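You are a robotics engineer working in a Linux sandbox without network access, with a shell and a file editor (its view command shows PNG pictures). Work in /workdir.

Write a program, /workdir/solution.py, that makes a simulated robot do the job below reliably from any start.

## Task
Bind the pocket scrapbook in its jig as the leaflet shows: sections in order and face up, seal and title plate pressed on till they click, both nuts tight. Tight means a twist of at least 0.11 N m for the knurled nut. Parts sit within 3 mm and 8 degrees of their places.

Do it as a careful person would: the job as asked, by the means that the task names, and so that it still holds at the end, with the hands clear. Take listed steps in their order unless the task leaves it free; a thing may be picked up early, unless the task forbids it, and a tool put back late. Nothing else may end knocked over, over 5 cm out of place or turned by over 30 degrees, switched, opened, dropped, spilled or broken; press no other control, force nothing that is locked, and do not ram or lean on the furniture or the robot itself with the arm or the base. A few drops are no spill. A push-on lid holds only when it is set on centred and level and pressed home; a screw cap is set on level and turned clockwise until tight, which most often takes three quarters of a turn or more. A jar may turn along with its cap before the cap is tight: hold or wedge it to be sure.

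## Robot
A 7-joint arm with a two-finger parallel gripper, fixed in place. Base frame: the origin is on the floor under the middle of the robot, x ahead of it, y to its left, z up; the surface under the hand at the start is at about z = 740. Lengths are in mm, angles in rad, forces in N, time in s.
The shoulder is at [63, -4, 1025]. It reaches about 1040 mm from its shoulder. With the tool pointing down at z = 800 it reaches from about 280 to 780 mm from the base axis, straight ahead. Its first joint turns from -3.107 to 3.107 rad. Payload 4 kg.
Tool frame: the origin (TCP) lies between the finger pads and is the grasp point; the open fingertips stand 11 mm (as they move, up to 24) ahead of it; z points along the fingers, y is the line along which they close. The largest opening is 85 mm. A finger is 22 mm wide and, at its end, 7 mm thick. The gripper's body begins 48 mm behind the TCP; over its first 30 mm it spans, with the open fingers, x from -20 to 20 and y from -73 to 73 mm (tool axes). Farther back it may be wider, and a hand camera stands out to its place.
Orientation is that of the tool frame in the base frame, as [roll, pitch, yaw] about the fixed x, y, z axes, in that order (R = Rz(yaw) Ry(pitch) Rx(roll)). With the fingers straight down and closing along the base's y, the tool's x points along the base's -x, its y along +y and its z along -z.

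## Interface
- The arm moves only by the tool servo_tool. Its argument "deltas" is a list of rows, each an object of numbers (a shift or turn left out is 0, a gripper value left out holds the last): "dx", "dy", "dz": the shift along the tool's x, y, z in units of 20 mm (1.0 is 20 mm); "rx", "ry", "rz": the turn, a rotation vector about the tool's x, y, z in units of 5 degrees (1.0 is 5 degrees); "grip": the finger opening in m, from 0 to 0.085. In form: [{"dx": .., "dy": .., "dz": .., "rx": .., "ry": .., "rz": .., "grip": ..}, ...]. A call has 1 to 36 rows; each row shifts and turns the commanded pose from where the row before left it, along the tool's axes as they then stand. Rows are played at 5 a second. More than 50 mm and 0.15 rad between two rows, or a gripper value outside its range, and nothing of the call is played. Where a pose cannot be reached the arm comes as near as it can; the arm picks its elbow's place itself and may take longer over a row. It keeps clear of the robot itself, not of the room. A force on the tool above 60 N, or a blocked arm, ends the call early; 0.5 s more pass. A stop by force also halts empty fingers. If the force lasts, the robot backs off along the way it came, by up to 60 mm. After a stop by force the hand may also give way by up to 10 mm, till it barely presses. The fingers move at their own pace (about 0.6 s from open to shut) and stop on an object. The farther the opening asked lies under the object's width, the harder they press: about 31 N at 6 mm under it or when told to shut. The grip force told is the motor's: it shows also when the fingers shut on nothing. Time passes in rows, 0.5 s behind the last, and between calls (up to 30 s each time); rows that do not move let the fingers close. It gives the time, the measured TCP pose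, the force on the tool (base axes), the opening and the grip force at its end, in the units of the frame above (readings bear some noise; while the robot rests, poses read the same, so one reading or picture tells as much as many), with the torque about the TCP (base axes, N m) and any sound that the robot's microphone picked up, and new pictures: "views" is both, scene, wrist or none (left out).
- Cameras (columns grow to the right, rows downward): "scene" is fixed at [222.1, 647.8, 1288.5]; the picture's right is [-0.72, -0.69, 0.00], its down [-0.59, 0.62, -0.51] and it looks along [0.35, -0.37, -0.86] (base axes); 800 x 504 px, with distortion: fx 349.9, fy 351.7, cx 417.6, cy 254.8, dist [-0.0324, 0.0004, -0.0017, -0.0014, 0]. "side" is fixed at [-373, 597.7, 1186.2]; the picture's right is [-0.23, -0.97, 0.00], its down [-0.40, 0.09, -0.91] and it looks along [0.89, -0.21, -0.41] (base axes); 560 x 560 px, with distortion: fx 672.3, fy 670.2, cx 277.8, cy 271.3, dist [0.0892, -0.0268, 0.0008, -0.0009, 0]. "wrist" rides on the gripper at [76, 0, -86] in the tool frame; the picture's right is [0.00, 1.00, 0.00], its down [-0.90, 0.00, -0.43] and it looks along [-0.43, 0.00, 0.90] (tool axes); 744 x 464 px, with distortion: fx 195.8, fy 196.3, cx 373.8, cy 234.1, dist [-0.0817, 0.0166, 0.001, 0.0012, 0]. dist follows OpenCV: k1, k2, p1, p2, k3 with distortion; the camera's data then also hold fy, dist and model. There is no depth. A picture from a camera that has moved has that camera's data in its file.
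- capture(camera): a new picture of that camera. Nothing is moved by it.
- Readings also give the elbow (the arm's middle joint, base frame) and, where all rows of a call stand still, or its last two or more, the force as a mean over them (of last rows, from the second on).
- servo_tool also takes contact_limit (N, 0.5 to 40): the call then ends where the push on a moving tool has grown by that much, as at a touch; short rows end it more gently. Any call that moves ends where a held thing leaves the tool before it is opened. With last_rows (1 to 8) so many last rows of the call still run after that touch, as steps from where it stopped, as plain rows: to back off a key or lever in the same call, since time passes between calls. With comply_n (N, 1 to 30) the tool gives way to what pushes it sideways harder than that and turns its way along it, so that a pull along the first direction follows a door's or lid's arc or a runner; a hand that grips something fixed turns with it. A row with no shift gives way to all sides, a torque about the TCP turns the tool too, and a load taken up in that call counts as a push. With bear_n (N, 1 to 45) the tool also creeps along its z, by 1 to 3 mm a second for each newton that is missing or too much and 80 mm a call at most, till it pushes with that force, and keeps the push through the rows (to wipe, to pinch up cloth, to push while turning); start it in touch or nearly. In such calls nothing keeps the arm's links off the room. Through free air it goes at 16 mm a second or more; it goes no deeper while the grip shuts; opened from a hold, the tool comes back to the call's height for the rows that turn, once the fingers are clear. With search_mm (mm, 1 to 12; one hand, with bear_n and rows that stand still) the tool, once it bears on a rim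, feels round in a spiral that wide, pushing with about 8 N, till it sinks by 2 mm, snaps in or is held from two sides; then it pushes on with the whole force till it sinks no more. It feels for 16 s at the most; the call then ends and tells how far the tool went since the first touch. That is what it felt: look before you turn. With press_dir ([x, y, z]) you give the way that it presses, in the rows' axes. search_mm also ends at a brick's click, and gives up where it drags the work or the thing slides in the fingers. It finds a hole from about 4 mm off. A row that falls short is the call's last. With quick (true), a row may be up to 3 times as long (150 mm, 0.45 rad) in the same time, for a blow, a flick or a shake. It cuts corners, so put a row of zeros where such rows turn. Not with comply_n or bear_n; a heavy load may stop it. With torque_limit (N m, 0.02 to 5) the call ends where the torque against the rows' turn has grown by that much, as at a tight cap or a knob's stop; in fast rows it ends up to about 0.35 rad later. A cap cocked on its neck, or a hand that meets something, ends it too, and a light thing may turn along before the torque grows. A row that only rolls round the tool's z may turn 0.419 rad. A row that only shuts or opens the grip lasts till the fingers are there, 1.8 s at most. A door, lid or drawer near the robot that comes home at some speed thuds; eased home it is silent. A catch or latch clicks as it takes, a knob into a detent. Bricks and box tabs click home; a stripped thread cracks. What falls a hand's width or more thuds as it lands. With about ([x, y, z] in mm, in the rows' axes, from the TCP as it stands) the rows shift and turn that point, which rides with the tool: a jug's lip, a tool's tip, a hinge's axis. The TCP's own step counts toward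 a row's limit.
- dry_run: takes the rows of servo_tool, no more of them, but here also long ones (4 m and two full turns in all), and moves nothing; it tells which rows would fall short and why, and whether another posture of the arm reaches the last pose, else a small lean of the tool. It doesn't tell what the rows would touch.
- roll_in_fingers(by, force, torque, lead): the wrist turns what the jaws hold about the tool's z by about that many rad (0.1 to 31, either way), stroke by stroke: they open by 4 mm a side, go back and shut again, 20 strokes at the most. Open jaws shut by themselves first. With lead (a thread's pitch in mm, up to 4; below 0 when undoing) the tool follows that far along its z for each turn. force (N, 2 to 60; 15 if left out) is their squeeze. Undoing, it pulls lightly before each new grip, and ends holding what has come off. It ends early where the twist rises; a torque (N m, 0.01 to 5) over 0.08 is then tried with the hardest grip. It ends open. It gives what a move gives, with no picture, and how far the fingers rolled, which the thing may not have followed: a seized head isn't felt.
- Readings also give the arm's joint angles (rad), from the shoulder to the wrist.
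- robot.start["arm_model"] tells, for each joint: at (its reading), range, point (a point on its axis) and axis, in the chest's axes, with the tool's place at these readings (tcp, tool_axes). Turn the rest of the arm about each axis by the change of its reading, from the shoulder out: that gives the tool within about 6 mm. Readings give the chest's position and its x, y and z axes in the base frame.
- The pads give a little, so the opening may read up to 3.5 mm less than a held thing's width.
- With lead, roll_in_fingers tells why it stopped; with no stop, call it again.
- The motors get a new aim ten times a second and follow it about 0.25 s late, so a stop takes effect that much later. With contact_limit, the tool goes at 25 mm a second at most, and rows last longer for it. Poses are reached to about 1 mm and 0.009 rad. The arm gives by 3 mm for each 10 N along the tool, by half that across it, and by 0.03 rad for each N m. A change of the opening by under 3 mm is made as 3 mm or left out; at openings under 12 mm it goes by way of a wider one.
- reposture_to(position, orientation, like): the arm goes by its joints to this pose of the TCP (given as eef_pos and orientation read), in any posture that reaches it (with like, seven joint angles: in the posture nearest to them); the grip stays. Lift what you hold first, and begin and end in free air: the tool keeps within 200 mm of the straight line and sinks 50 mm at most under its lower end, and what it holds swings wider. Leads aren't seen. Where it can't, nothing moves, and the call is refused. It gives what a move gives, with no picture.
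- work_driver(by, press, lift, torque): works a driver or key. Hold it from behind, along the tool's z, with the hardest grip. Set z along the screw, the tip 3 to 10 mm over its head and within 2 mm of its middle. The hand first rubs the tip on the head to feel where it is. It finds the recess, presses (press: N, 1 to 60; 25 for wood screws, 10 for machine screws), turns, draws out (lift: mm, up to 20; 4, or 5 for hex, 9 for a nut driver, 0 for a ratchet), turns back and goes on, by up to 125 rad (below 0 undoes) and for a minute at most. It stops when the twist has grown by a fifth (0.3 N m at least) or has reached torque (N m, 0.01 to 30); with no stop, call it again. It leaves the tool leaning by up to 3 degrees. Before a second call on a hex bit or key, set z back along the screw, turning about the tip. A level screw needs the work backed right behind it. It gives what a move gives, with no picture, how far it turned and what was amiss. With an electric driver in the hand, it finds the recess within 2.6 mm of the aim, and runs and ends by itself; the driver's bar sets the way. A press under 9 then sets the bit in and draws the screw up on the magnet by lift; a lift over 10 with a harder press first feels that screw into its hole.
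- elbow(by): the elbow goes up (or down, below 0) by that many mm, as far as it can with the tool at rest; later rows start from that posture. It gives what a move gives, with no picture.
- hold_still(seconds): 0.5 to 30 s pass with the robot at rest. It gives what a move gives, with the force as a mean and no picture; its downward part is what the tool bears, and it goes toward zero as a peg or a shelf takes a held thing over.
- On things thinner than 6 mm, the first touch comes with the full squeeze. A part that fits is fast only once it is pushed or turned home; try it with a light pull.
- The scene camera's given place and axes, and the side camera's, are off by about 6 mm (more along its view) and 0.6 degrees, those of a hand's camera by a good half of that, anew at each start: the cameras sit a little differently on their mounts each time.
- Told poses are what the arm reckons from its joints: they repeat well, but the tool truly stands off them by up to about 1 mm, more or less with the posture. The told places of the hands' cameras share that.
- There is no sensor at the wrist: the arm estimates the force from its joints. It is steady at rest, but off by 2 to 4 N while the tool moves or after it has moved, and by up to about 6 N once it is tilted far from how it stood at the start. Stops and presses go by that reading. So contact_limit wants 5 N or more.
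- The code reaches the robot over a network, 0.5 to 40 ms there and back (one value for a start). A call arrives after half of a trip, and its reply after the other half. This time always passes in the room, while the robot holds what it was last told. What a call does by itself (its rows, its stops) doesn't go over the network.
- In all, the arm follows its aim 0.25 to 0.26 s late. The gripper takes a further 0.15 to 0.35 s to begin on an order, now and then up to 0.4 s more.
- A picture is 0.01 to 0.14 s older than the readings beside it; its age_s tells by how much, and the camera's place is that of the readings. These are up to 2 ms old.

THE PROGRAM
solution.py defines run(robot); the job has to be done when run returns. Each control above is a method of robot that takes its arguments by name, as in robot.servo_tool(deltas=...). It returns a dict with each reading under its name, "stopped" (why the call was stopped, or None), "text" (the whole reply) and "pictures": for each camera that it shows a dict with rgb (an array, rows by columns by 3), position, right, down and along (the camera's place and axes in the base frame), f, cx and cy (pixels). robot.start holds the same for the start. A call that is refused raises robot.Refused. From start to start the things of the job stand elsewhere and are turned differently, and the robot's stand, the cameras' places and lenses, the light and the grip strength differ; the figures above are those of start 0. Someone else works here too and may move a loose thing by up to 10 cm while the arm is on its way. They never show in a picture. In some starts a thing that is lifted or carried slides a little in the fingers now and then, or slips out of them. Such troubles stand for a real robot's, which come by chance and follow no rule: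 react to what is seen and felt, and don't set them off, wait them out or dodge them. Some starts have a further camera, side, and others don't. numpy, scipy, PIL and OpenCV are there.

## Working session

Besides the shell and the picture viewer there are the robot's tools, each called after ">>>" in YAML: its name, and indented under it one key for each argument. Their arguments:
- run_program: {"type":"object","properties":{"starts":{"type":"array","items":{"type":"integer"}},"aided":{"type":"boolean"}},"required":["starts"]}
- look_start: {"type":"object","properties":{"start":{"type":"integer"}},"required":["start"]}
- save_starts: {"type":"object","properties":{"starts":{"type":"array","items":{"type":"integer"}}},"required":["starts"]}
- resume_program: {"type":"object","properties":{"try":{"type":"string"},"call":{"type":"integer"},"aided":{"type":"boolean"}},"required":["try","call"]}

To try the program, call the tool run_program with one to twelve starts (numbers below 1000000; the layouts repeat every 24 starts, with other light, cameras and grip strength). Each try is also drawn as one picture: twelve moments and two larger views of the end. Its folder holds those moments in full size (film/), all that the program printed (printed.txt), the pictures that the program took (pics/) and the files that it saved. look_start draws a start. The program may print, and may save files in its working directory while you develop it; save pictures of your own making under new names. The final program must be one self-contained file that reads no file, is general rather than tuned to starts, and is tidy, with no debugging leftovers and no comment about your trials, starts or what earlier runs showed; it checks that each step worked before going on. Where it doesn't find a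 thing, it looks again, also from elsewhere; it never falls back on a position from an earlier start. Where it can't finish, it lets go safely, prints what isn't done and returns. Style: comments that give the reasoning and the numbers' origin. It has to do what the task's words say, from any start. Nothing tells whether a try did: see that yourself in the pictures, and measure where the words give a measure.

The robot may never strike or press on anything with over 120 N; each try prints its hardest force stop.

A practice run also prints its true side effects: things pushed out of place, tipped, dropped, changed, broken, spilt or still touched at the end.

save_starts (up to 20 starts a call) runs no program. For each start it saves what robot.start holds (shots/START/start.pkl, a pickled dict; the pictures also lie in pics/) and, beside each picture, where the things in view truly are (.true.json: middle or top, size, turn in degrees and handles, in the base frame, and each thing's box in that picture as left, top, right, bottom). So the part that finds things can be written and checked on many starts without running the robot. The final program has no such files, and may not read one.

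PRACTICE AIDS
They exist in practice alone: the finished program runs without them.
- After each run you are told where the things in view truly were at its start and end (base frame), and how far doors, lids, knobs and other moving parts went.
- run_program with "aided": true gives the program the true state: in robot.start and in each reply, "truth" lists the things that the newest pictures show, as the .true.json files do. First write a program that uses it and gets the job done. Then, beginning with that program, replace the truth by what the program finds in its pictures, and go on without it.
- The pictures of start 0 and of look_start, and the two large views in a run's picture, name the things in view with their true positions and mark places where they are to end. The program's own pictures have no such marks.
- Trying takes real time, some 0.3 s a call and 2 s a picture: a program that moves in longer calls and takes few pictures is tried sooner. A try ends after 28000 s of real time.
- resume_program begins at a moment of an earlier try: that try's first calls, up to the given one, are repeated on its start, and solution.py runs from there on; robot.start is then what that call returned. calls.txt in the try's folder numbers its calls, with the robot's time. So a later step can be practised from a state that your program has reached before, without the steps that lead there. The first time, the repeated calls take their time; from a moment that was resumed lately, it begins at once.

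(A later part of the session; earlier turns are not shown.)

```bash
cd /workdir && cat src/50_stock.py src/57_grasp.py
```

```text
# ---------------------------------------------------------------- the loose parts on the table

# What is known to be free, in the jig's frame: the table goes on some way beyond the racks at either side, and
# the leaflet leans back from about 170 mm behind the jig.
RACKS_END, FREE_SIDE, FREE_FRONT, FREE_BACK = 330.0, 410.0, -185.0, 170.0
RACK_SLOTS = box_corners((-88, 0, 88), (-70, 70), (0,))  # each row lies on two rails, 39 mm off its middle


def table_colour(view, jig):
    """The bare table's colour, which stands for the light and the camera's colour cast."""
    rgb, seen, _ = view.plan(Pose(at_height(jig.p, TABLE), jig.R), (380, 170), 2.0)
    rgb = cv2.GaussianBlur(rgb, (0, 0), 1)
    rough = cv2.GaussianBlur(np.abs(cv2.Laplacian(rgb.mean(-1), cv2.CV_32F)), (0, 0), 2)
    high, low = rgb.max(-1), rgb.min(-1)
    return np.median(rgb[seen & (high < 235) & (low > 0.68 * high) & (rough < np.percentile(rough[seen], 40))], 0)


def looks(view, pose, table):
    """What tells the boards apart, and how far this picture can be trusted with it (0 to 1).

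    Pale paper burns out in full light, so only the shadiest third of the margin and of the page is used.
    """
    rgb, seen, points = view.plan(pose, (24, 49), 1.0)
    x, y, _ = np.moveaxis(pose.local(points), -1, 0)
    margin, page = seen & (x < -13) & (np.abs(np.abs(y) - 35) > 6), seen & (x > -8)
    if margin.sum() < 150 or page.sum() < 600:
        return np.zeros(len(LOOKS_SPREAD)), 0.0
    colour = np.log((np.clip(rgb, 0, 255) + 8) / (table + 8)).astype(np.float32)

    def blurred(region, mm):
        mask = np.repeat(region[..., None], 3, -1).astype(np.float32)
        return cv2.GaussianBlur(colour * mask, (0, 0), mm) / (cv2.GaussianBlur(mask, (0, 0), mm) + 1e-6)

    def shadiest(region, mm):
        light = blurred(region, mm).mean(-1)
        return region & (light <= np.percentile(light[region], 35))

    shady_margin, shady_page = shadiest(margin, 2), shadiest(page, 10)
    paper = np.median(colour[shady_margin], 0)
    printing = (colour - blurred(page, 4))[shady_page]
    strength = np.sqrt((printing ** 2).mean()) + 0.002
    ink, hues = printing.mean(1) / strength, (printing[:, ::2] - printing[:, 1:2]) / strength
    features = np.r_[paper[::2] - paper[1], paper.mean(), hues.std(0), ink @ hues / len(ink),
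                     (ink ** 3).mean() / (ink.std() + 0.01) ** 3, math.log(strength)]
    white = (rgb[shady_page].min(-1) > 240).mean()
    clipped = np.mean([(rgb[region].max(-1) > 250).mean() for region in (shady_margin, shady_page)])
    near = min(1.0, 200 / np.linalg.norm(view.camera.p - pose.p))
    return features, (1 - white) * (1 - 0.7 * clipped) * near ** 2


# Each board's looks run from the first row, in shade, to the second, in glare. Columns: the paper's red and blue
# against its green, and its lightness; how much the print varies in red and blue; how these go with its darkness;
# how sparse the print is, and how strong. All but the sparseness stem from logarithms of the colours.
LOOKS = np.array([
    [(0.06, 0.03, -0.26, 0.43, 0.18, -0.07, -0.05, -1.02, -2.29),  # road map
     (0.03, 0.10, 0.47, 0.96, 0.30, -0.23, -0.17, -2.08, -3.33)],
    [(1.06, -0.37, -0.68, 0.72, 0.29, -0.62, 0.24, -0.42, -1.33),  # marbled
     (0.44, -0.11, 0.09, 0.73, 0.38, -0.60, 0.30, -0.82, -2.38)],
    [(-0.26, -0.26, -0.61, 0.58, 0.33, -0.15, 0.24, -1.69, -2.67),  # ledger
     (-0.20, -0.11, 0.33, 1.33, 0.14, -0.81, 0.05, -2.02, -3.23)],
    [(0.23, -1.25, -0.38, 0.13, 0.71, -0.10, 0.51, -1.33, -1.73),  # bus ticket
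     (-0.03, -0.08, 0.40, 0.35, 0.47, -0.26, 0.42, -1.44, -2.48)],
    [(0.29, 0.41, -0.78, 0.53, 0.42, 0.10, -0.27, -0.18, -1.76),  # postage
     (0.17, 0.33, 0.34, 0.68, 0.42, 0.51, -0.33, -1.29, -1.90)],
    [(0.12, -0.16, 0.01, 0.08, 0.17, -0.05, 0.13, -3.75, -2.52),  # music
     (0.01, 0.09, 0.38, 0.28, 0.82, -0.22, 0.63, -2.80, -2.00)],
    [(-0.48, 0.27, -0.39, 0.52, 0.25, 0.42, -0.17, -1.10, -2.00),  # blue patterned
     (-0.30, 0.13, 0.40, 1.21, 0.20, 0.85, -0.12, -1.63, -3.08)],
    [(0.56, -0.92, -0.38, 0.59, 1.26, -0.15, 0.36, -3.59, -1.84),  # moth
     (0.08, -0.20, 0.25, 0.32, 0.61, -0.20, 0.21, -3.68, -2.05)],
    [(0.10, -0.06, -1.06, 0.21, 0.26, -0.05, 0.10, -1.58, -2.54),  # dictionary
     (0.05, 0.05, 0.20, 0.11, 0.12, -0.02, 0.01, -2.17, -3.06)],
    [(0.44, 0.11, -0.12, 0.42, 0.46, -0.12, 0.28, -2.86, -2.40),  # shell
     (0.02, 0.11, 0.44, 0.57, 0.53, -0.49, 0.38, -3.09, -2.84)],
    [(-0.23, -0.10, -1.27, 0.12, 0.23, -0.05, 0.20, -0.85, -1.58),  # front cover
     (-0.20, -0.08, -0.78, 0.21, 0.67, -0.19, 0.55, -1.17, -1.42)],
])
LOOKS_SPREAD = np.array((0.04, 0.05, 0.29, 0.06, 0.08, 0.05, 0.06, 0.51, 0.34))


def misfit(features):
    """For each board, how unlike it these looks are. One stray feature counts for little."""
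    offset, span = (features - LOOKS[:, 0]) / LOOKS_SPREAD, (LOOKS[:, 1] - LOOKS[:, 0]) / LOOKS_SPREAD
    glare = np.clip((offset * span).sum(-1) / (span ** 2).sum(-1), -0.15, 1.15)
    return 3 * np.log1p((offset - glare[:, None] * span) ** 2 / 5).sum(-1)


MOST_DOUBT = 25.0  # true sightings stay under 20
CLEAR_LEAD = 12.0  # of a naming over the next best; good pictures give 15 to 60


class Track:
    """A thing seen on the table, and what all its pictures say."""

    def __init__(self, pose):
        self.pose, self.quality = pose, 0.0
        self.strikes = 0  # close looks and grips that didn't bear it out
        self.failed = []  # tool poses and openings with which it wasn't seen or couldn't be taken
        # Until a picture shows its print, it is a poor likeness of every board.
        self.misfits, self.weight = np.full(len(BOARDS), 1.2), 0.1

    def learn(self, features, weight):
        # The best pictures count far more than the many from afar.
        self.misfits, self.weight = self.misfits + weight ** 2 * misfit(features), self.weight + weight ** 2

    def doubt(self, part):
        doubt = 20 * (1 - self.quality) + 5 * self.strikes
        if part in BOARDS:  # what it is more like some other board counts twice
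            doubt += (2 * self.misfits[BOARDS.index(part)] - self.misfits.min()) / self.weight
        return doubt


class Stock:
    """The parts that still lie about. The boards share one list, and are told apart all together."""

    def __init__(self, book, table):
        self.book, self.table = book, table
        self.layout = book.pose  # where the jig stood at first, which tells where the table is free
        self.boards = []
        self.others = {part: [] for part in (BACK, PLATE, SEAL, STRIP, NUT, TIPPED_NUT)}
        self.last_seen = None  # the last pose of the part in work, if it is no longer where it was laid out
        self.disturbed = set()  # parts that the jaws have closed on, or that were sought in vain
        self.bare = []  # free points of the table
        self.racks = []
        self.tray = []  # the top of the emblems' tray, once that is seen

    def tracks(self, part):
        return self.others.get(part, self.boards)

    def note(self, view, part, centre, half, rests):
        """Searches a picture for parts of this kind, and returns the tracks of those seen."""
        seen, eye = [], view.camera.p
        aimed_at = [track for track in self.tracks(part) if level_gap(track.pose.p, centre) < 10]
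        fits = part.sightings(view, centre, half, rests, [track.pose for track in aimed_at], bool(self.last_seen))
        for fit in part.distinct([fit for fit in fits if self.possible(part, fit.pose, eye)], eye):
            features, weight = looks(view, fit.pose, self.table) if part in BOARDS else (None, 0.0)

            def same(track):
                contrary = weight and weight * (misfit(features)[track.misfits.argmin()] - misfit(features).min())
                return (level_gap(track.pose.p, fit.pose.p) < min(part.half) and track not in seen
                        and (alike(track.pose, fit.pose, 6, 0.1) or contrary < 4))

            track = next(filter(same, self.tracks(part)), None)
            if track is None:
                if self.off_table(view, part, fit.pose):
                    continue
                track = Track(self.last_seen or self.layout)
                self.tracks(part).append(track)
            if track in aimed_at or fit.quality > track.quality:
                track.pose, track.quality = part.nearest(fit.pose, track.pose), max(track.quality, fit.quality)
            if weight:
                track.learn(features, weight * fit.quality)
            seen.append(track)
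        return seen

    def possible(self, part, pose, eye):
        """Only the book is high enough to prop a part up steeply, or far over the racks. A small part can't lean far."""
        prop = self.book.height_at(pose.p, max(part.half))
        highest = max(prop + 25 if part.small else (JIG_TOP + POST_HEIGHT + 15) * (prop > 0), RAILS + 25)
        return (TABLE - 5 < pose.p[2] < highest and pose.tilt < (1.3 if prop else 0.45)
                and not self.book.explains(part, pose, eye))

    def doubts(self, part):
        """The wanted parts of this kind, and a row of doubts for each: about every track, then about having none."""
        wanted = [board for board in BOARDS if board not in self.book.layers] if part in BOARDS else [part]
        rows = [[track.doubt(p) for track in self.tracks(part)] + [MOST_DOUBT] * len(wanted) for p in wanted]
        return wanted, np.array(rows, ndmin=2)

    def named(self, part):
        """The track of each part of this kind that has one."""
        tracks, (wanted, doubts) = self.tracks(part), self.doubts(part)
        return {p: tracks[column] for p, column in zip(wanted, linear_sum_assignment(doubts)[1]) if column < len(tracks)}

    def unclear(self):
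        """The tracks that would get other names, or lose theirs, at little cost."""
        doubts, tracks = self.doubts(BOARDS[0])[1], set()
        rows, columns = linear_sum_assignment(doubts)
        for row, column in zip(rows, columns):
            changed = doubts.copy()
            changed[row, column if column < len(self.boards) else slice(len(self.boards), None)] = 1e3
            others = linear_sum_assignment(changed)[1]
            if changed[rows, others].sum() - doubts[rows, columns].sum() < CLEAR_LEAD or column >= len(self.boards):
                tracks.update(columns[columns != others], others[columns != others])
        return [track for k, track in enumerate(self.boards) if k in tracks]

    def likeliest(self, part):
        """The form in which the part most likely lies, and its track; None if it has none."""
        found = [(form, track) for form in (part, *part.upset) if (track := self.named(form).get(form))]
        return min(found, key=lambda pair: pair[1].doubt(pair[0]) + 5 * (pair[0] is not part), default=None)

    def lying(self):
        """All parts that are known to lie about, with their tracks."""
        pairs = [*self.named(BOARDS[0]).items(), *((part, t) for part, tracks in self.others.items() for t in tracks)]
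        return [(part, track) for part, track in pairs if track.strikes < 2]

    def blocks(self, without):
        """The tops of the racks, the tray and all parts but one track, as poses and half sizes."""
        floors = [(rack.at_height(RACK_FLOOR), (122, 123)) for rack in self.racks]
        rails = [(rack.at_height(RAILS) @ Pose((0, y, 0)), (120, 4)) for rack in self.racks for y in (-109, -31, 31, 109)]
        return floors + rails + self.tray + [(t.pose, part.half) for part, t in self.lying() if t is not without]

    def put(self, part, track, pose):
        track.pose, track.strikes, track.failed = pose, 0, []
        self.tracks(part).append(track)

    def forget(self, part, track):
        self.tracks(part).remove(track)

    def start_over(self, part):
        """Drops the tracks that were given up, so that a new search judges those places afresh."""
        self.disturbed.add(part)
        for form in (part, *part.upset):
            self.tracks(form)[:] = [track for track in self.tracks(form) if track.strikes < 2]

    def note_tray(self, plate):
        """A title plate that lies as it was laid out tells where the tray is. The seal is on it, the same way up."""
        if not self.last_seen and abs(plate.p[2] - PLATE.thick - RAILS) < 1.5:
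            self.others[SEAL] = [Track(plate @ Pose((-64, 0, SEAL.thick - PLATE.thick)))]
            self.tray = [((plate @ Pose((-32, 0, 0))).at_height(TRAY), (50, 23))]

    def note_racks(self):
        """Each of the two racks stands where its slots suit the most boards."""
        points, self.racks = np.array([track.pose.p for track in self.named(BOARDS[0]).values()]), []
        while len(points) >= 3:
            racks = [Pose.level(point, self.layout.yaw + yaw) @ Pose(-slot)
                     for point, slot, yaw in itertools.product(points, RACK_SLOTS, np.arange(-0.9, 0.9, 0.01))]
            gaps = np.array([np.linalg.norm((rack(RACK_SLOTS)[:, None] - points)[..., :2], axis=-1).min(0) for rack in racks])
            chosen = np.minimum(gaps, 8).sum(1).argmin()
            if (gaps[chosen] < 8).sum() < 3:
                return
            self.racks.append(racks[chosen])
            points = points[gaps[chosen] >= 8]

    def table_top(self, view, centre, half):
        """Points at the table's height round centre, and how far (mm) each lies inside the bare table."""
        plan = Plan(view, at_height(centre, TABLE), half, 2.0)
        hue = np.log(cv2.GaussianBlur(np.maximum(plan.rgb, 0), (0, 0), 1.5) + 8) - np.log(self.table + 8)
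        bare = plan.seen & (plan.steepness < 0.05) & (np.ptp(hue, axis=-1) < 0.2)
        room = plan.step * cv2.distanceTransform(np.pad(bare, 1).astype(np.uint8), cv2.DIST_L2, 5)[1:-1, 1:-1]
        # The leaflet, a wall and the floor are as plain as the table, but don't join up with what lies round the racks.
        patches = cv2.connectedComponents((room > 3).astype(np.uint8))[1]
        x, y, _ = np.moveaxis(self.layout.local(plan.points), -1, 0)
        round_racks = (room > 3) & (np.abs(x) < RACKS_END) & (FREE_FRONT + 35 < y) & (y < FREE_BACK)
        return plan.points, room * np.isin(patches, patches[round_racks])

    def note_bare(self, view):
        """Notes points of the table, between the racks' front and back, with room for a board."""
        points, room = (grid[::10, ::10] for grid in self.table_top(view, view.camera.p, 480))
        self.bare += [point for point in points[room > 64] if np.all(np.abs(self.layout.local(point)[:2]) < (560, 130))]

    def off_table(self, view, part, pose):
        """Whether this is on the leaflet or beyond the table's edge: so far out, a real part has the table round it."""
        if FREE_FRONT < self.layout.local(pose.p)[1] < FREE_BACK:
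            return False
        foot = pose.along_sight(view.camera.p, TABLE).p
        points, room = self.table_top(view, foot, 300)
        return (room[np.abs(np.linalg.norm(points - foot, axis=-1) - max(part.half) - 13) < 8] > 0).mean() < 0.25


# ---------------------------------------------------------------- choosing a grasp

FINGER_HALF = 11.0
PITCHES = either_way(3, 6, *range(10, 51, 5))
LEAST_COVER = 1.2  # mm of a part's edge that the pads need


@functools.cache
def hand_points(opening):
    """Points all over the hand, a few mm apart, in the tool frame: gripper, camera housing and wrist."""
    wrist = np.array([48 * heading(k * math.pi / 4) + z * UP for k in range(8) for z in (-110, -310)])
    hulls = hand_hulls(opening) + [box_corners((50, 100), (-25, 25), (-75, -130)), wrist]
    points = np.vstack([(hull[:, None] * share + hull * (1 - share)).reshape(-1, 3)
                        for hull in hulls for share in np.linspace(0, 0.5, 5)])
    return np.vstack([*hulls, points[np.unique(np.round(points / 4), axis=0, return_index=True)[1]]])


@functools.cache
def tip_points(opening):
    across = np.array([0, 4, 7.5]) + opening / 2
    return box_corners(np.linspace(-FINGER_HALF, FINGER_HALF, 7), np.r_[across, -across], (fingertip(opening),))


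class Relief:
    """A map of the heights round a point: all that is known to lie there but one track, widened by a cell."""

    CELL, CELLS = 1.5, 170

    def __init__(self, stock, centre, without=None):
        steps = np.arange(-self.CELLS, self.CELLS + 1) * self.CELL
        points = box_corners(steps + centre[0], steps + centre[1], (JIG_TOP,))
        tops = [stock.book.height_at(points)]
        tops += [box_height(pose, half, points) for pose, half in stock.blocks(without)
                 if level_gap(pose.p, centre) < 260 + max(half)]
        self.heights = cv2.dilate(np.maximum(np.max(tops, 0), TABLE).reshape(len(steps), -1), np.ones((3, 3)))
        self.corner = points[0, :2]

    def at(self, points):
        cells = np.clip(np.round((points[..., :2] - self.corner) / self.CELL).astype(int), 0, 2 * self.CELLS)
        return self.heights[cells[..., 0], cells[..., 1]]

    def depth(self, points):
        """How deep (mm) the deepest of these points lies in something; below 0 if all are clear."""
        return (self.at(points) - points[..., 2]).max()

    def settled(self, part, pose, inset):
        """The pose that a part sinks to: on the plane, lowest at its middle, that clears all under it but its rim."""
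        under = pose(part.underside(inset))
        rows = np.c_[np.ones(len(under)), under[:, :2] - pose.p[:2]]
        z, *slope = linprog((1, 0, 0), -rows, -self.at(under), bounds=(None, None)).x
        lean = unit(np.array([slope[1], -slope[0], 0])) * math.atan(math.hypot(*slope))
        sunk = Pose(at_height(pose.p, z + part.thick), turn(lean) @ turn(UP * pose.yaw))
        return sunk if sunk.p[2] < pose.p[2] + 2 else pose

    def slide(self, part, pose, way, inset):
        """The poses that a part takes every 5 mm as it is drawn this way, up to where it would bump into something."""
        pose = self.settled(part, pose, inset)
        for _ in range(30):
            under, after = pose(part.underside(inset)), self.settled(part, pose.shifted(5 * way), inset)
            bumps = (self.at(under + 7 * way) > np.maximum(self.at(under), under[:, 2]) + 2).any()
            if bumps or after.p[2] > pose.p[2] + 0.3:
                return
            yield (pose := after)


class Grasp:
    """A way to hold a part. tool is the tool's pose in the part's frame.

    A pitch (about the line on which the jaws close) or a roll leans the hand back toward the robot, for parts
    that an upright hand can't reach, or away from what a part leans on.
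    """

    def __init__(self, part, side, pitch, roll, shift, slack):
        pitched = downward(side) @ turn((0, math.radians(pitch), 0))
        R = pitched @ turn((math.radians(roll), 0, 0))
        higher, corner = part.width / 2 * abs(R[2, 1]), FINGER_HALF * abs(pitched[2, 0])
        depth = max(part.thick - part.tips, higher + 4 - part.stands)
        # Leaning fingers meet the part with their lowest corner, so they go on till that is at its middle.
        tip = np.array([*part.grip_at, -depth]) + shift * heading(side) + FINGER_HALF * at_height(pitched[:, 2], 0)
        self.part, self.side = part, side
        self.width = part.width * math.cos(math.radians(roll))
        self.opening = min(round(self.width + 2 * slack), 85)
        self.tool = Pose(tip - R[:, 2] * fingertip(self.width), R)
        self.way_out = UP - 0.5 * at_height(pitched[:, 2], 0) + math.tan(math.radians(roll)) * pitched[:, 1]
        self.cover = part.stands + depth - higher + 0.75 * corner  # how much of the edge the higher pad has
        self.stroke = part.stands + depth + higher + corner  # from where the lower one clears the part
        self.room = 0.0  # under the fingertips, once they are shut
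        self.upright = abs(pitch) <= part.most_pitch and abs(roll) <= part.most_roll and abs(shift) <= part.most_shift

    def over(self, pose, height=0.0, back=0.0):
        """The tool's pose on its way in to a part at pose; back draws the camera more nearly over the part."""
        return pose @ self.tool.shifted(height * self.way_out - back * self.upright * heading(self.side))

    def way_in(self, pose):
        far = ((80, 64), (50, 26)) if self.part.small else ((75, 35), (50, 17))
        return [self.over(pose, *place) for place in far] + [self.over(pose, height) for height in (30, 18, 10, 4, 0)]

    def keep_clear(self, pose, relief):
        """Takes the part higher up where the fingertips would meet something."""
        tips = self.over(pose)(np.vstack([tip_points(self.opening), tip_points(round(self.width))]))
        room = -relief.depth(tips)
        if self.part.small:  # whatever it lies on is likely to be wider
            room = min(room, pose.local(tips)[:, 2].min() + self.part.thick)
        lift = max(0.5 - room, 0.0)
        self.tool, self.cover, self.room = self.tool.shifted(lift * UP), self.cover - lift, room + lift

    def spin_for(self, seat):
        """The seat, turned as the part allows, that suits the wrist best; None if the hand can't get there."""
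        seats = [seat.spun(spin) for spin in self.part.spins]
        seats = [s for s in seats if self.upright and in_reach(self.over(s)) and in_reach(self.over(s, 50))]
        return min(seats, key=lambda s: abs(stance(self.over(s))[0]), default=None)


def crowding(tools, opening, point, stock):
    """How far (mm) the hand stands out of the space known to be free, when it works at this point."""
    points, at = hand_points(opening), stock.layout.local(point)
    hand = np.vstack([stock.layout.local(tool(points)) for tool in tools])
    height = hand[:, 2] + JIG_TOP - TABLE
    beside = np.abs(hand[:, 0]).max() - max(FREE_SIDE, abs(at[0]) + 25)
    behind = (hand[:, 1] - 0.5 * height).max() - max(FREE_BACK, at[1] + 15)
    low = RAILS + 15 - TABLE - height[np.tile(points[:, 2] < -40, len(tools))].min()  # the body over the racks
    return max(beside, 0) + max(behind, 0) + 10 * max(low, 0)


def choose_grasp(part, pose, stock, relief, failed=(), most=150.0):
    """The easiest grasp on a part at pose, best one that can take it straight to the book; None if there is none.

    Costs are in degrees of pitch, up to most. failed holds tool poses and openings that came to nothing.
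    """
    rolls = [roll for roll in part.rolls if abs(roll) <= part.most_level_roll + math.degrees(pose.tilt)]
    choices = [(abs(pitch) + 3 * abs(roll) + shift ** 2 / 100 + 3 * (part.slack - slack), side, pitch, roll, shift, slack)
               for side, pitch, roll, shift, slack
               in itertools.product(part.sides, PITCHES, rolls, part.shifts, (part.slack, 2.5))]
    chosen, least = None, most
    for cost, *choice in sorted(choices):
        if cost >= least:
            break
        grasp = Grasp(part, *choice)
        if not in_reach(grasp.over(pose)):
            continue
        grasp.keep_clear(pose, relief)
        tool = grasp.over(pose)
        if grasp.cover < LEAST_COVER + 0.5 or not in_reach(grasp.over(pose, 25)):
            continue
        cost += abs(stance(tool)[0]) + 15 * max(3.8 - grasp.cover, 0)
        cost += 25 * (grasp.spin_for(stock.book.seat(part)) is None)  # it would have to be set down and taken again
        for other, opening in failed:  # with the hand turned half round, the fingers come to the same places
            apart = level_gap(tool.p, other.p) / 20 + np.linalg.norm(np.cross(tool.R[:, 1:].T, other.R[:, 1:].T))
            cost += ramp(apart + abs(opening - grasp.opening) / 8, 1, 0) * (20 + 5 * tool.R[:, 0] @ other.R[:, 0])
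        if cost >= least:
            continue
        way = grasp.way_in(pose)
        cost += crowding([way[0], way[-1]], grasp.opening, pose.p, stock)
        if cost < least and relief.depth(np.vstack([step(hand_points(grasp.opening)) for step in way])) < 0.5:
            chosen, least = grasp, cost
    return chosen
```

```bash
cd /workdir && sed -n 1,400p src/60_job.py
```

```text
# ---------------------------------------------------------------- the job

OVER_POSTS = JIG_TOP + POST_HEIGHT + 14  # the height at which the empty fingers cross the table
CARRY_HEIGHT = JIG_TOP + 5  # only the book stands higher, and a part that slips out falls flat
# Places for the TCP in the jig's frame. From 150 mm up the camera shows 300 mm to either side, and from 110 mm
# before the TCP to 185 mm behind it.
RACK_LOOKOUTS = [(-215, -120, 150), (-215, 10, 150), (215, 10, 150), (215, -120, 150)]
LOOKOUTS = [(0, -130, 150), (0, 50, 150), (-270, 50, 160), (-290, -130, 160), (250, -130, 150), (250, 50, 150),
            (0, -60, 230), (-300, -40, 230)]
# From lower down the hand shades what the light burns out.
LOW_LOOKOUTS = [(x, y, 105) for y, way in ((-190, 1), (-70, -1), (50, 1)) for x in range(-340, 341, 136)[::way]]
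FIRST_LOOK = {BACK: (-215, -120, 0), PLATE: (0, -130, 0), SEAL: (0, -130, 0)}  # where the kit lays them out
# Sideways shifts (mm) for further tries at a seat, a little under the 1.3 mm that the posts' cones take up.
NUDGES = [(0, 0, 0), (0, 0, 0), (1.1, 0, 0), (-1.1, 0, 0), (0, 1.1, 0), (0, -1.1, 0)]
# The same for a nut, in the tool's axes: along the jaws first, since they centre it across.
NUT_NUDGES = [0 * UP] + [mm * heading(math.radians(degrees)) for mm, turns in (
    (1.3, (0, 180, 90, 270)), (2.2, (0, 180, 45, 225, 135, 315, 90, 270))) for degrees in turns]
TIGHT = 0.11  # N m
NUT_TORQUE = 1.55 * TIGHT
NUT_PITCH = 1.0  # mm a turn
GATE = 165.0  # mm from its seat, a carried part is clear of the book even if that was moved by 100 mm


class Job:
    def __init__(self, robot):
        self.arm = Arm(robot)
        self.book = self.stock = None
        self.grasp = self.track = None  # the grasp in use, and what was known of the held part
        self.held = self.seen = None  # that part's pose in the tool frame, and its pose as the camera shows it
        self.spin = 0.0  # of its seat
        self.searched = []  # the places from which the part in work has been looked for
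        self.dragged = []  # the pose that a part had before each drag, and the way that it was drawn
        self.book_views = []  # of the book as it is now
        self.wary = True  # whether pictures past the held part are believed when they don't show the book

    # ------------------------------------------------------------ getting about

    def travel(self, goal, **options):
        """With empty fingers: up, across above the posts, and down."""
        tips = box_corners((-FINGER_HALF, FINGER_HALF), (-45, 45), (fingertip(0),))
        corners = [pose.shifted(max(OVER_POSTS - pose(tips)[:, 2].min(), 0) * UP) for pose in (self.arm.aim, goal)]
        if options and corners[0].p[2] > self.arm.aim.p[2] + 10:  # the fingers move only once they are clear
            self.arm.move(corners[0])
        self.arm.move(*corners, goal, **options)

    def lowest(self, tool):
        """The least height of the TCP at which the hand and its load pass this place."""
        points = tool(np.vstack([hand_points(round(self.arm.opening)), self.held(self.grasp.part.underside())]))
        floor = np.maximum(self.book.height_at(points, 4) + 5, CARRY_HEIGHT)
        return tool.p[2] + (floor - points[:, 2]).max()

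    def carry(self, goal):
        """Takes the held part straight to the goal, low over the table and in steps over the book."""
        start = self.arm.aim
        floor = min(start.p[2], goal.p[2])
        corners = [start.at_height(max(self.lowest(start), floor))] * 2
        poses = [corners[-1]] + between(corners[-1], goal, 4.0)
        for before, after in zip(poses, poses[1:]):
            old, new = corners[-1].p[2], max(self.lowest(after), floor)
            if abs(new - old) > 2:  # the arm cuts a step's upper corner unless it rests there
                corners += [(before if new > old else after).at_height(z) for z in (old, max(old, new), new)]
        self.arm.move(*corners, goal.at_height(corners[-1].p[2]), goal)

    def look_from(self, place):
        layout = self.stock.layout if self.stock else self.book.pose
        self.travel(Pose(layout(place), downward(layout.yaw + math.pi / 2)), grip=0)
        return self.arm.look()

    def lookout(self, point, offset=(0, 0, 0)):
        """The place that has the camera 190 mm over the point, so that the fingers hide nothing."""
        x, y, z = self.stock.layout.local(point) + offset
        return x, min(y - 70, 90), max(z, 0) + 100

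    def look_closely(self, point, offset=(0, 0, 0)):
        return self.look_from(self.lookout(point, offset))

    # ------------------------------------------------------------ finding the jig

    def jig_guesses(self, views):
        """Likely poses of the jig, best first. Its y points away from the robot, as the leaflet shows it."""
        fits = []
        for view in views:
            plan = Plan(view, at_height(view.camera.p, JIG_TOP + BRACKET_HEIGHT), 650, 2.0)
            flat = JIG_BRACKETS + JIG_PLATE
            fits += [(plan.score(flat, pose), pose) for pose in plan.matches(flat, half_turn(4), 0.3, 40, 3)]
        poses = [Pose.level(at_height(pose.p, JIG_TOP), pose.yaw) for _, pose in sorted(fits, key=lambda f: -f[0])]
        return [pose.spun(math.pi * (pose.local(SHOULDER)[1] > 0)) for pose in poses
                if 300 < level_gap(pose.p, SHOULDER) < REACH]

    def find_jig(self):
        arm = self.arm
        pictures = arm.robot.start["pictures"]
        views = [View(pictures["scene"]), arm.look()]
        arm.straighten()  # it may start with the elbow swung out, or a joint near its end
        home = arm.aim
        for roll in (None, 0.0, 1.6, -1.6):
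            if roll is not None:
                self.travel(Pose(home.p, downward(bearing(home.p - SHOULDER) + roll)))
                views = [arm.look()]
            for guess in self.jig_guesses(views)[:2]:
                self.book = Book(guess)
                high = self.look_from((0, -60, 200))
                for pose in self.jig_guesses([high])[:1]:
                    if self.calibrate(pose, high):
                        self.stock = Stock(self.book, table_colour(high, self.book.pose))
                        self.stock.note_bare(high)
                        return
        raise Setback("the jig is not in sight")

    def calibrate(self, guess, high):
        """Pictures of the jig from several sides and heights give both its pose and the camera's true mount."""
        fit = Fit([high], jig_shape, guess, (10, 10, 15, 0.002, 0.002, 0.1), (8, 5, 3, 2, 1.5))
        if fit.support < 0.5:
            return False
        away, views = bearing(guess.p - SHOULDER), [high]
        for degrees, height in ((90, 105), (30, 105), (-30, 105), (-90, 105), (-90, 40), (30, 40)):
            self.travel(Pose(guess.p + height * UP, downward(away + math.radians(degrees))), grip=70 * (height < 50))
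            views.append(self.arm.look())
        fit = Fit(views, jig_shape, guess, (10, 10, 0.1, 0.002, 0.002, 0.1), (12, 8, 5, 3, 2, 1.5), np.zeros(6))
        if fit.support < 0.5:
            return False
        self.arm.mount = fit.mount
        self.book.stand_at(fit.pose)
        return True

    # ------------------------------------------------------------ finding parts

    def rests(self, part):
        """The heights that a part may lie on."""
        rests = [TABLE, RAILS] if part is not BACK else [TABLE + 1, RAILS, RAILS + 10]  # it may lie aslant
        if self.stock.last_seen and level_gap(self.stock.last_seen.p, self.book.pose.p) < 130:
            rests += list(np.arange(JIG_TOP + self.book.top, JIG_TOP - 5, -12))
            rests += [JIG_TOP + (self.book.top + POST_HEIGHT) / 2] * (not part.small)  # propped on the posts
        return rests

    def survey_boards(self):
        """Sees every board from close by, and again from other sides while it isn't clear which is which."""
        stock = self.stock
        for place in RACK_LOOKOUTS:
            view = self.look_from(place)
            stock.note(view, BOARDS[0], view.camera.p, 260, [RAILS])
            stock.note_bare(view)
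        tracks = stock.named(BOARDS[0]).values()
        for offset in ((0, 0, 0), (-30, 25, 0), (30, 25, 0), (0, 55, 0)):  # the hand's shadow moves along
            for track in sorted(tracks, key=lambda track: -stock.layout.local(track.pose.p)[0]):
                view = self.look_closely(track.pose.p, offset)
                track.strikes += track not in stock.note(view, BOARDS[0], track.pose.p, 130, [RAILS])
            tracks = stock.unclear()
        view = self.look_from(LOOKOUTS[0])
        stock.note(view, PLATE, stock.layout(FIRST_LOOK[PLATE]), 100, [RAILS])
        stock.note_racks()
        for track in stock.named(PLATE).values():
            stock.note_tray(track.pose)

    def find(self, part):
        """The part's form and track. If it has none, looks round where it was last, then all over the table."""
        stock, last = self.stock, self.stock.last_seen
        start = last.p if last else stock.layout(FIRST_LOOK.get(part, (0, 50, 0)))
        places = [self.lookout(start, offset) for offset in ((0, 0, 0), (-60, -25, 0), (60, 25, 0)) if last]
        places += sorted(LOOKOUTS, key=lambda place: level_gap(stock.layout(place), start) + 3 * place[2]) + LOW_LOOKOUTS
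        for place in places:
            if place not in self.searched and not stock.likeliest(part):
                self.searched.append(place)
                view = self.look_from(place)
                for form in (part, *part.upset) if part in stock.disturbed else (part,):
                    stock.note(view, form, view.camera.p, 1.8 * min(place[2], 160), self.rests(form))
        if not stock.likeliest(part):
            self.searched, stock.last_seen = [], last or Pose(start, stock.layout.R)
            stock.start_over(part)
            raise Missing(f"the {part.name} is not in sight")
        return stock.likeliest(part)

    # ------------------------------------------------------------ taking and setting down

    def plan(self, part, track):
        """A grasp for the part; None if there is none, or if three have failed where it lies."""
        relief = Relief(self.stock, track.pose.p, track)
        return choose_grasp(part, track.pose, self.stock, relief, track.failed) if len(track.failed) < 3 else None

    def glimpse(self, part, track, grasp):
        """A picture from the start of the grasp's way in, if that bears the track out. Otherwise it counts against it."""
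        stock, planned, view = self.stock, track.pose, None
        try:
            if grasp:
                self.travel(grasp.way_in(planned)[0], grip=grasp.opening)
            picture = self.arm.look() if grasp else self.look_closely(planned.p)
            if track in stock.note(picture, part, planned.p, 130, [planned.p[2] - part.thick]):
                view = picture
        finally:  # also where the hand didn't get there
            if view is None:
                track.strikes += 2
                track.failed += [(grasp.over(planned), grasp.opening)] if grasp else []
                stock.last_seen = stock.last_seen or planned
        return view

    def close_in(self, wanted):
        """Comes to 30 mm over the part with a grasp for it. It is looked at anew, for it may have been moved."""
        arm, stock = self.arm, self.stock
        for _ in range(12):
            part, track = self.find(wanted)
            planned, grasp = track.pose, self.plan(part, track)
            views = [self.glimpse(part, track, grasp)]
            if views[0] is None:
                continue
            if stock.likeliest(wanted) != (part, track) or not alike(track.pose, planned, 6, 0.12):
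                continue
            if grasp:
                arm.move(grasp.over(track.pose, 30))
            views.append(arm.look() if grasp else self.look_closely(planned.p, (45, 20, -15)))
            fit = part.locate(views, track.pose)
            track.pose, quality = fit.pose, max(fit.quality, fit.edges_alone)
            if part in BOARDS:
                track.learn(*looks(views[1], fit.pose, stock.table))
            final = self.plan(part, track)
            # A false grip on the book, or a false drag, would do harm, so these take a surer fit.
            if quality < (part.least if final and self.book.height_at(fit.pose.p) < JIG_TOP + 6 else part.least + 0.18):
                track.strikes += 1
            elif stock.likeliest(wanted) != (part, track):
                continue
            elif not final:
                self.drag(part, track)
            else:
                if not grasp or not alike(final.over(fit.pose), grasp.over(fit.pose), 25, 0.3):
                    self.travel(final.way_in(fit.pose)[0], grip=final.opening)
                arm.move(final.over(fit.pose, 30), grip=final.opening)
                return track, final
        raise Setback(f"found no way to take the {wanted.name}")

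    def reach_down(self, track, grasp):
        """Lowers the open fingers round the part. False if they land on something too high for a grip."""
        arm, part = self.arm, grasp.part
        arm.settle(grasp.over(track.pose, grasp.stroke + 8), within=0.8)
        growth = fingertip(grasp.width) - fingertip(grasp.opening)  # the fingers reach farther as they shut
        # Pictures tell heights only to 3 mm, so fingertips that may end just over something feel for it.
        beyond = 11 if part.small else (growth + 8) * (grasp.cover < 6 or bool(self.stock.last_seen))
        if isinstance(part, Emblem) and part not in self.stock.disturbed:
            beyond = 0  # its stand is narrower than itself
        touched = arm.feel(grasp.over(track.pose, -beyond), step=3 if beyond else 5)
        height = track.pose.local(arm.pose.p)[2] - grasp.tool.p[2] + growth  # at which shut fingers would touch
        if part.small:
            if touched and height + grasp.room > 4.5:
                return False
            track.pose = track.pose.shifted(touched * (height + grasp.room) * UP)
            arm.move(grasp.over(track.pose))
        elif touched or beyond:
            if touched and height > grasp.cover:
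                return False
            arm.move(grasp.over(track.pose, touched * max(height + 0.5, min(grasp.room - 4, 0))))
        return True

    def take(self, wanted):
        arm, stock = self.arm, self.stock
        for _ in range(8):
            track, grasp = self.close_in(wanted)
            part = grasp.part
            track.failed.append((grasp.over(track.pose), grasp.opening))
            if self.reach_down(track, grasp):
                arm.grip(grasp.width - 10)
                if grasp.width - 3.5 < arm.opening < part.width + 2:
                    break
                arm.grip(grasp.opening)
            arm.move(grasp.over(track.pose, 40), step=15)
        else:
            track.strikes += 1
            raise Setback(f"the fingers don't get round the {part.name}")
        self.searched = []
        self.grasp, self.track, self.held = grasp, track, arm.pose.inverse() @ track.pose
        self.held.p[1] = grasp.tool.inverse().p[1]  # the jaws centre it
        self.seen = self.held
        stock.forget(part, track)
        if part is PLATE and part not in stock.disturbed:
            stock.note_tray(track.pose)
        stock.disturbed.add(wanted)
        self.check_hold(arm.look(), first=True)
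        arm.move(arm.aim.at_height(max(self.lowest(arm.aim), arm.aim.p[2] + 8)), step=10)

    def holding(self):
        return self.grasp is not None and self.arm.opening > self.grasp.width - 6

    def check_hold(self, view, first=False):
        """Sees how the part sits in the fingers. True if it has slid along them or turned between them."""
        arm, part = self.arm, self.grasp.part
        if not self.holding():
            raise Setback(f"the {part.name} has left the fingers")
        before, pads = arm.pose @ self.seen, self.seen.local((0, 0, fingertip(part.width) - 8))
        fit = steady = part.fit([view], before, JUST_GRIPPED if first else UNMOVED, NEARBY[not first:])
        for gain in (0.15, 0.05):  # the second search goes on from where the first ended
            moved = part.in_jaws(view, before if fit is steady else fit.pose, self.grasp.side, pads)
            if moved.support < fit.support + gain:
                break
            fit = moved
        if fit.support < 0.4:
            if part.small:  # the fingers shade it, and it can't be far off while they hold it
                return False
            raise Setback(f"the {part.name} sits askew in the fingers")
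        seen = arm.pose.inverse() @ fit.pose
        # The camera sees a held part from the side. A small one was better seen from above, before the grip.
        if fit is not steady or (not part.small and (first or not alike(fit.pose, before, 1.0, 0.02))):
            self.held, self.seen = seen @ self.seen.inverse() @ self.held, seen
        elif first:
            self.seen = seen
        return not alike(fit.pose, before, 1.5, 0.03)

    def tool_for(self, pose):
        return pose @ self.held.inverse()

    def let_go(self):
        opening, self.grasp = self.grasp.opening, None
        self.arm.grip(opening)

    def spare_places(self):
        """Level poses for the held part with nothing near them: on the racks first, and the nearest first."""
        part, stock = self.grasp.part, self.stock
        rest = RAILS if part.half[1] > 40 else RACK_FLOOR  # a shorter part fits between a row's rails
        racks = [rack.at_height(rest + part.thick) @ Pose(slot) for rack in stock.racks for slot in RACK_SLOTS]
        table = [Pose.level(at_height(point, TABLE + part.thick), stock.layout.yaw) for point in stock.bare]
        taken = [track.pose.p for _, track in stock.lying()]
        for poses in (racks, table):
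            for pose in sorted(poses, key=lambda pose: level_gap(pose.p, self.arm.pose.p)):
                if (all(level_gap(pose.p, point) > 75 for point in taken)
                        and not self.book.height_at(pose(part.underside()), 20).any()):
                    yield pose

    def put_down(self, pose):
        arm, tool = self.arm, self.tool_for(pose)
        self.carry(tool.at_height(max(self.lowest(tool), tool.p[2] + 5)))
        arm.feel(tool.shifted(-4 * UP), step=4)
        self.let_go()
        arm.rise(30)

    def set_aside(self):
        """Sets the held part down, best where an upright hand can take it to the book."""
        part, stock = self.grasp.part, self.stock
        spins = (0.0, math.pi) if len(part.spins) <= 2 else part.spins[::3]
        poses = (pose.spun(spin) for pose in self.spare_places() for spin in spins)
        poses = list(itertools.islice((pose for pose in poses if in_reach(self.tool_for(pose))
                                       and in_reach(self.tool_for(pose).shifted(30 * UP))), 150))
        # It may come to lie a little farther off than meant.
        farther = [pose.shifted(8 * unit(at_height(pose.p - SHOULDER, 0))) for pose in poses]
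        handy = (pose for pose, far in zip(poses, farther) if choose_grasp(part, far, stock, Relief(stock, far.p), most=25))
        pose = next(handy, poses[0] if poses else self.track.pose)
        self.put_down(pose)
        stock.put(part, self.track, pose)

    def fits_book(self):
        """Finds the turn of the held part's seat that the wrist can reach. False if the grip doesn't allow any."""
        part, seat = self.grasp.part, self.book.seat(self.grasp.part)
        spun = self.grasp.spin_for(seat)
        if spun is None:
            return False
        self.spin, tool = spun.yaw - seat.yaw, self.tool_for(spun)
        tips = spun.local(tool((0, 0, fingertip(part.width))))[2] + part.thick
        leans = np.degrees(np.abs(stance(tool)[1][:2]))
        return all(leans < (part.most_roll + 3, part.most_pitch + 4)) and (tips > -2 or not part.small)

    def fetch(self, part):
        """Gets the part into an upright hand, if need be by setting it down and taking it again."""
        for _ in range(4):
            if not self.grasp:
                self.take(part)
            if self.grasp.part is not part:
                self.stand_up()
            elif self.fits_book():
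                return
            else:
                self.set_aside()
        raise Setback(f"found no grip on the {part.name} that fits into the book")

    def stand_up(self):
        """Sets a nut that lies on its side back on a face. From a lean of 33 degrees on it falls that way."""
        for place, flip in itertools.product(self.spare_places(), TIPPED_NUT.spins):
            leaning = Pose(place.p - 6 * UP, turn(UP * bearing(place.p - SHOULDER)) @ turn((0, -1.05, 0))).spun(flip)
            pose = leaning @ Pose(TIPPED_NUT.thick / 2 * UP)
            tool = self.tool_for(pose)
            if tool.R[2, 0] > 0 and in_reach(tool) and in_reach(tool.shifted(30 * UP)):  # the camera on top
                self.put_down(pose)
                self.stock.last_seen = place
                return
        raise Setback("found no place to stand the nut up")

    def drag_ends(self, part, pose, relief):
        """The poses to which the part can slide without pushing anything, first those where it can be taken."""
        stock, ends, others = self.stock, [], []
        here = stock.layout.local(pose.p)[1]
        # As a last resort a board may brush along an edge, which guides it.
        for eighth, (inset, cost) in itertools.product(range(8), ((2.5, 0), (0.3 * min(part.half), 200))):
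            way = heading(pose.yaw + eighth * math.pi / 4)
            if any(alike(pose, start, 10, 0.2) and way @ unit(tried) > 0.9 for start, tried in self.dragged):
                continue
            for end in list(relief.slide(part, pose, way, inset))[4::5]:
                if min(here - 15, -110) < stock.layout.local(end.p)[1] < max(here + 15, 130):  # well on the table
                    ends.append((cost + level_gap(end.p, pose.p) + 30 * (eighth % 4 > 0) + 400 * end.tilt, end))
        for _, end in sorted(ends, key=lambda pair: pair[0]):
            if choose_grasp(part, end, stock, relief, most=90):
                yield end
            else:
                others.append(end)
        yield from sorted(others, key=lambda end: 400 * end.tilt + level_gap(end.p, SHOULDER) / 4)
```

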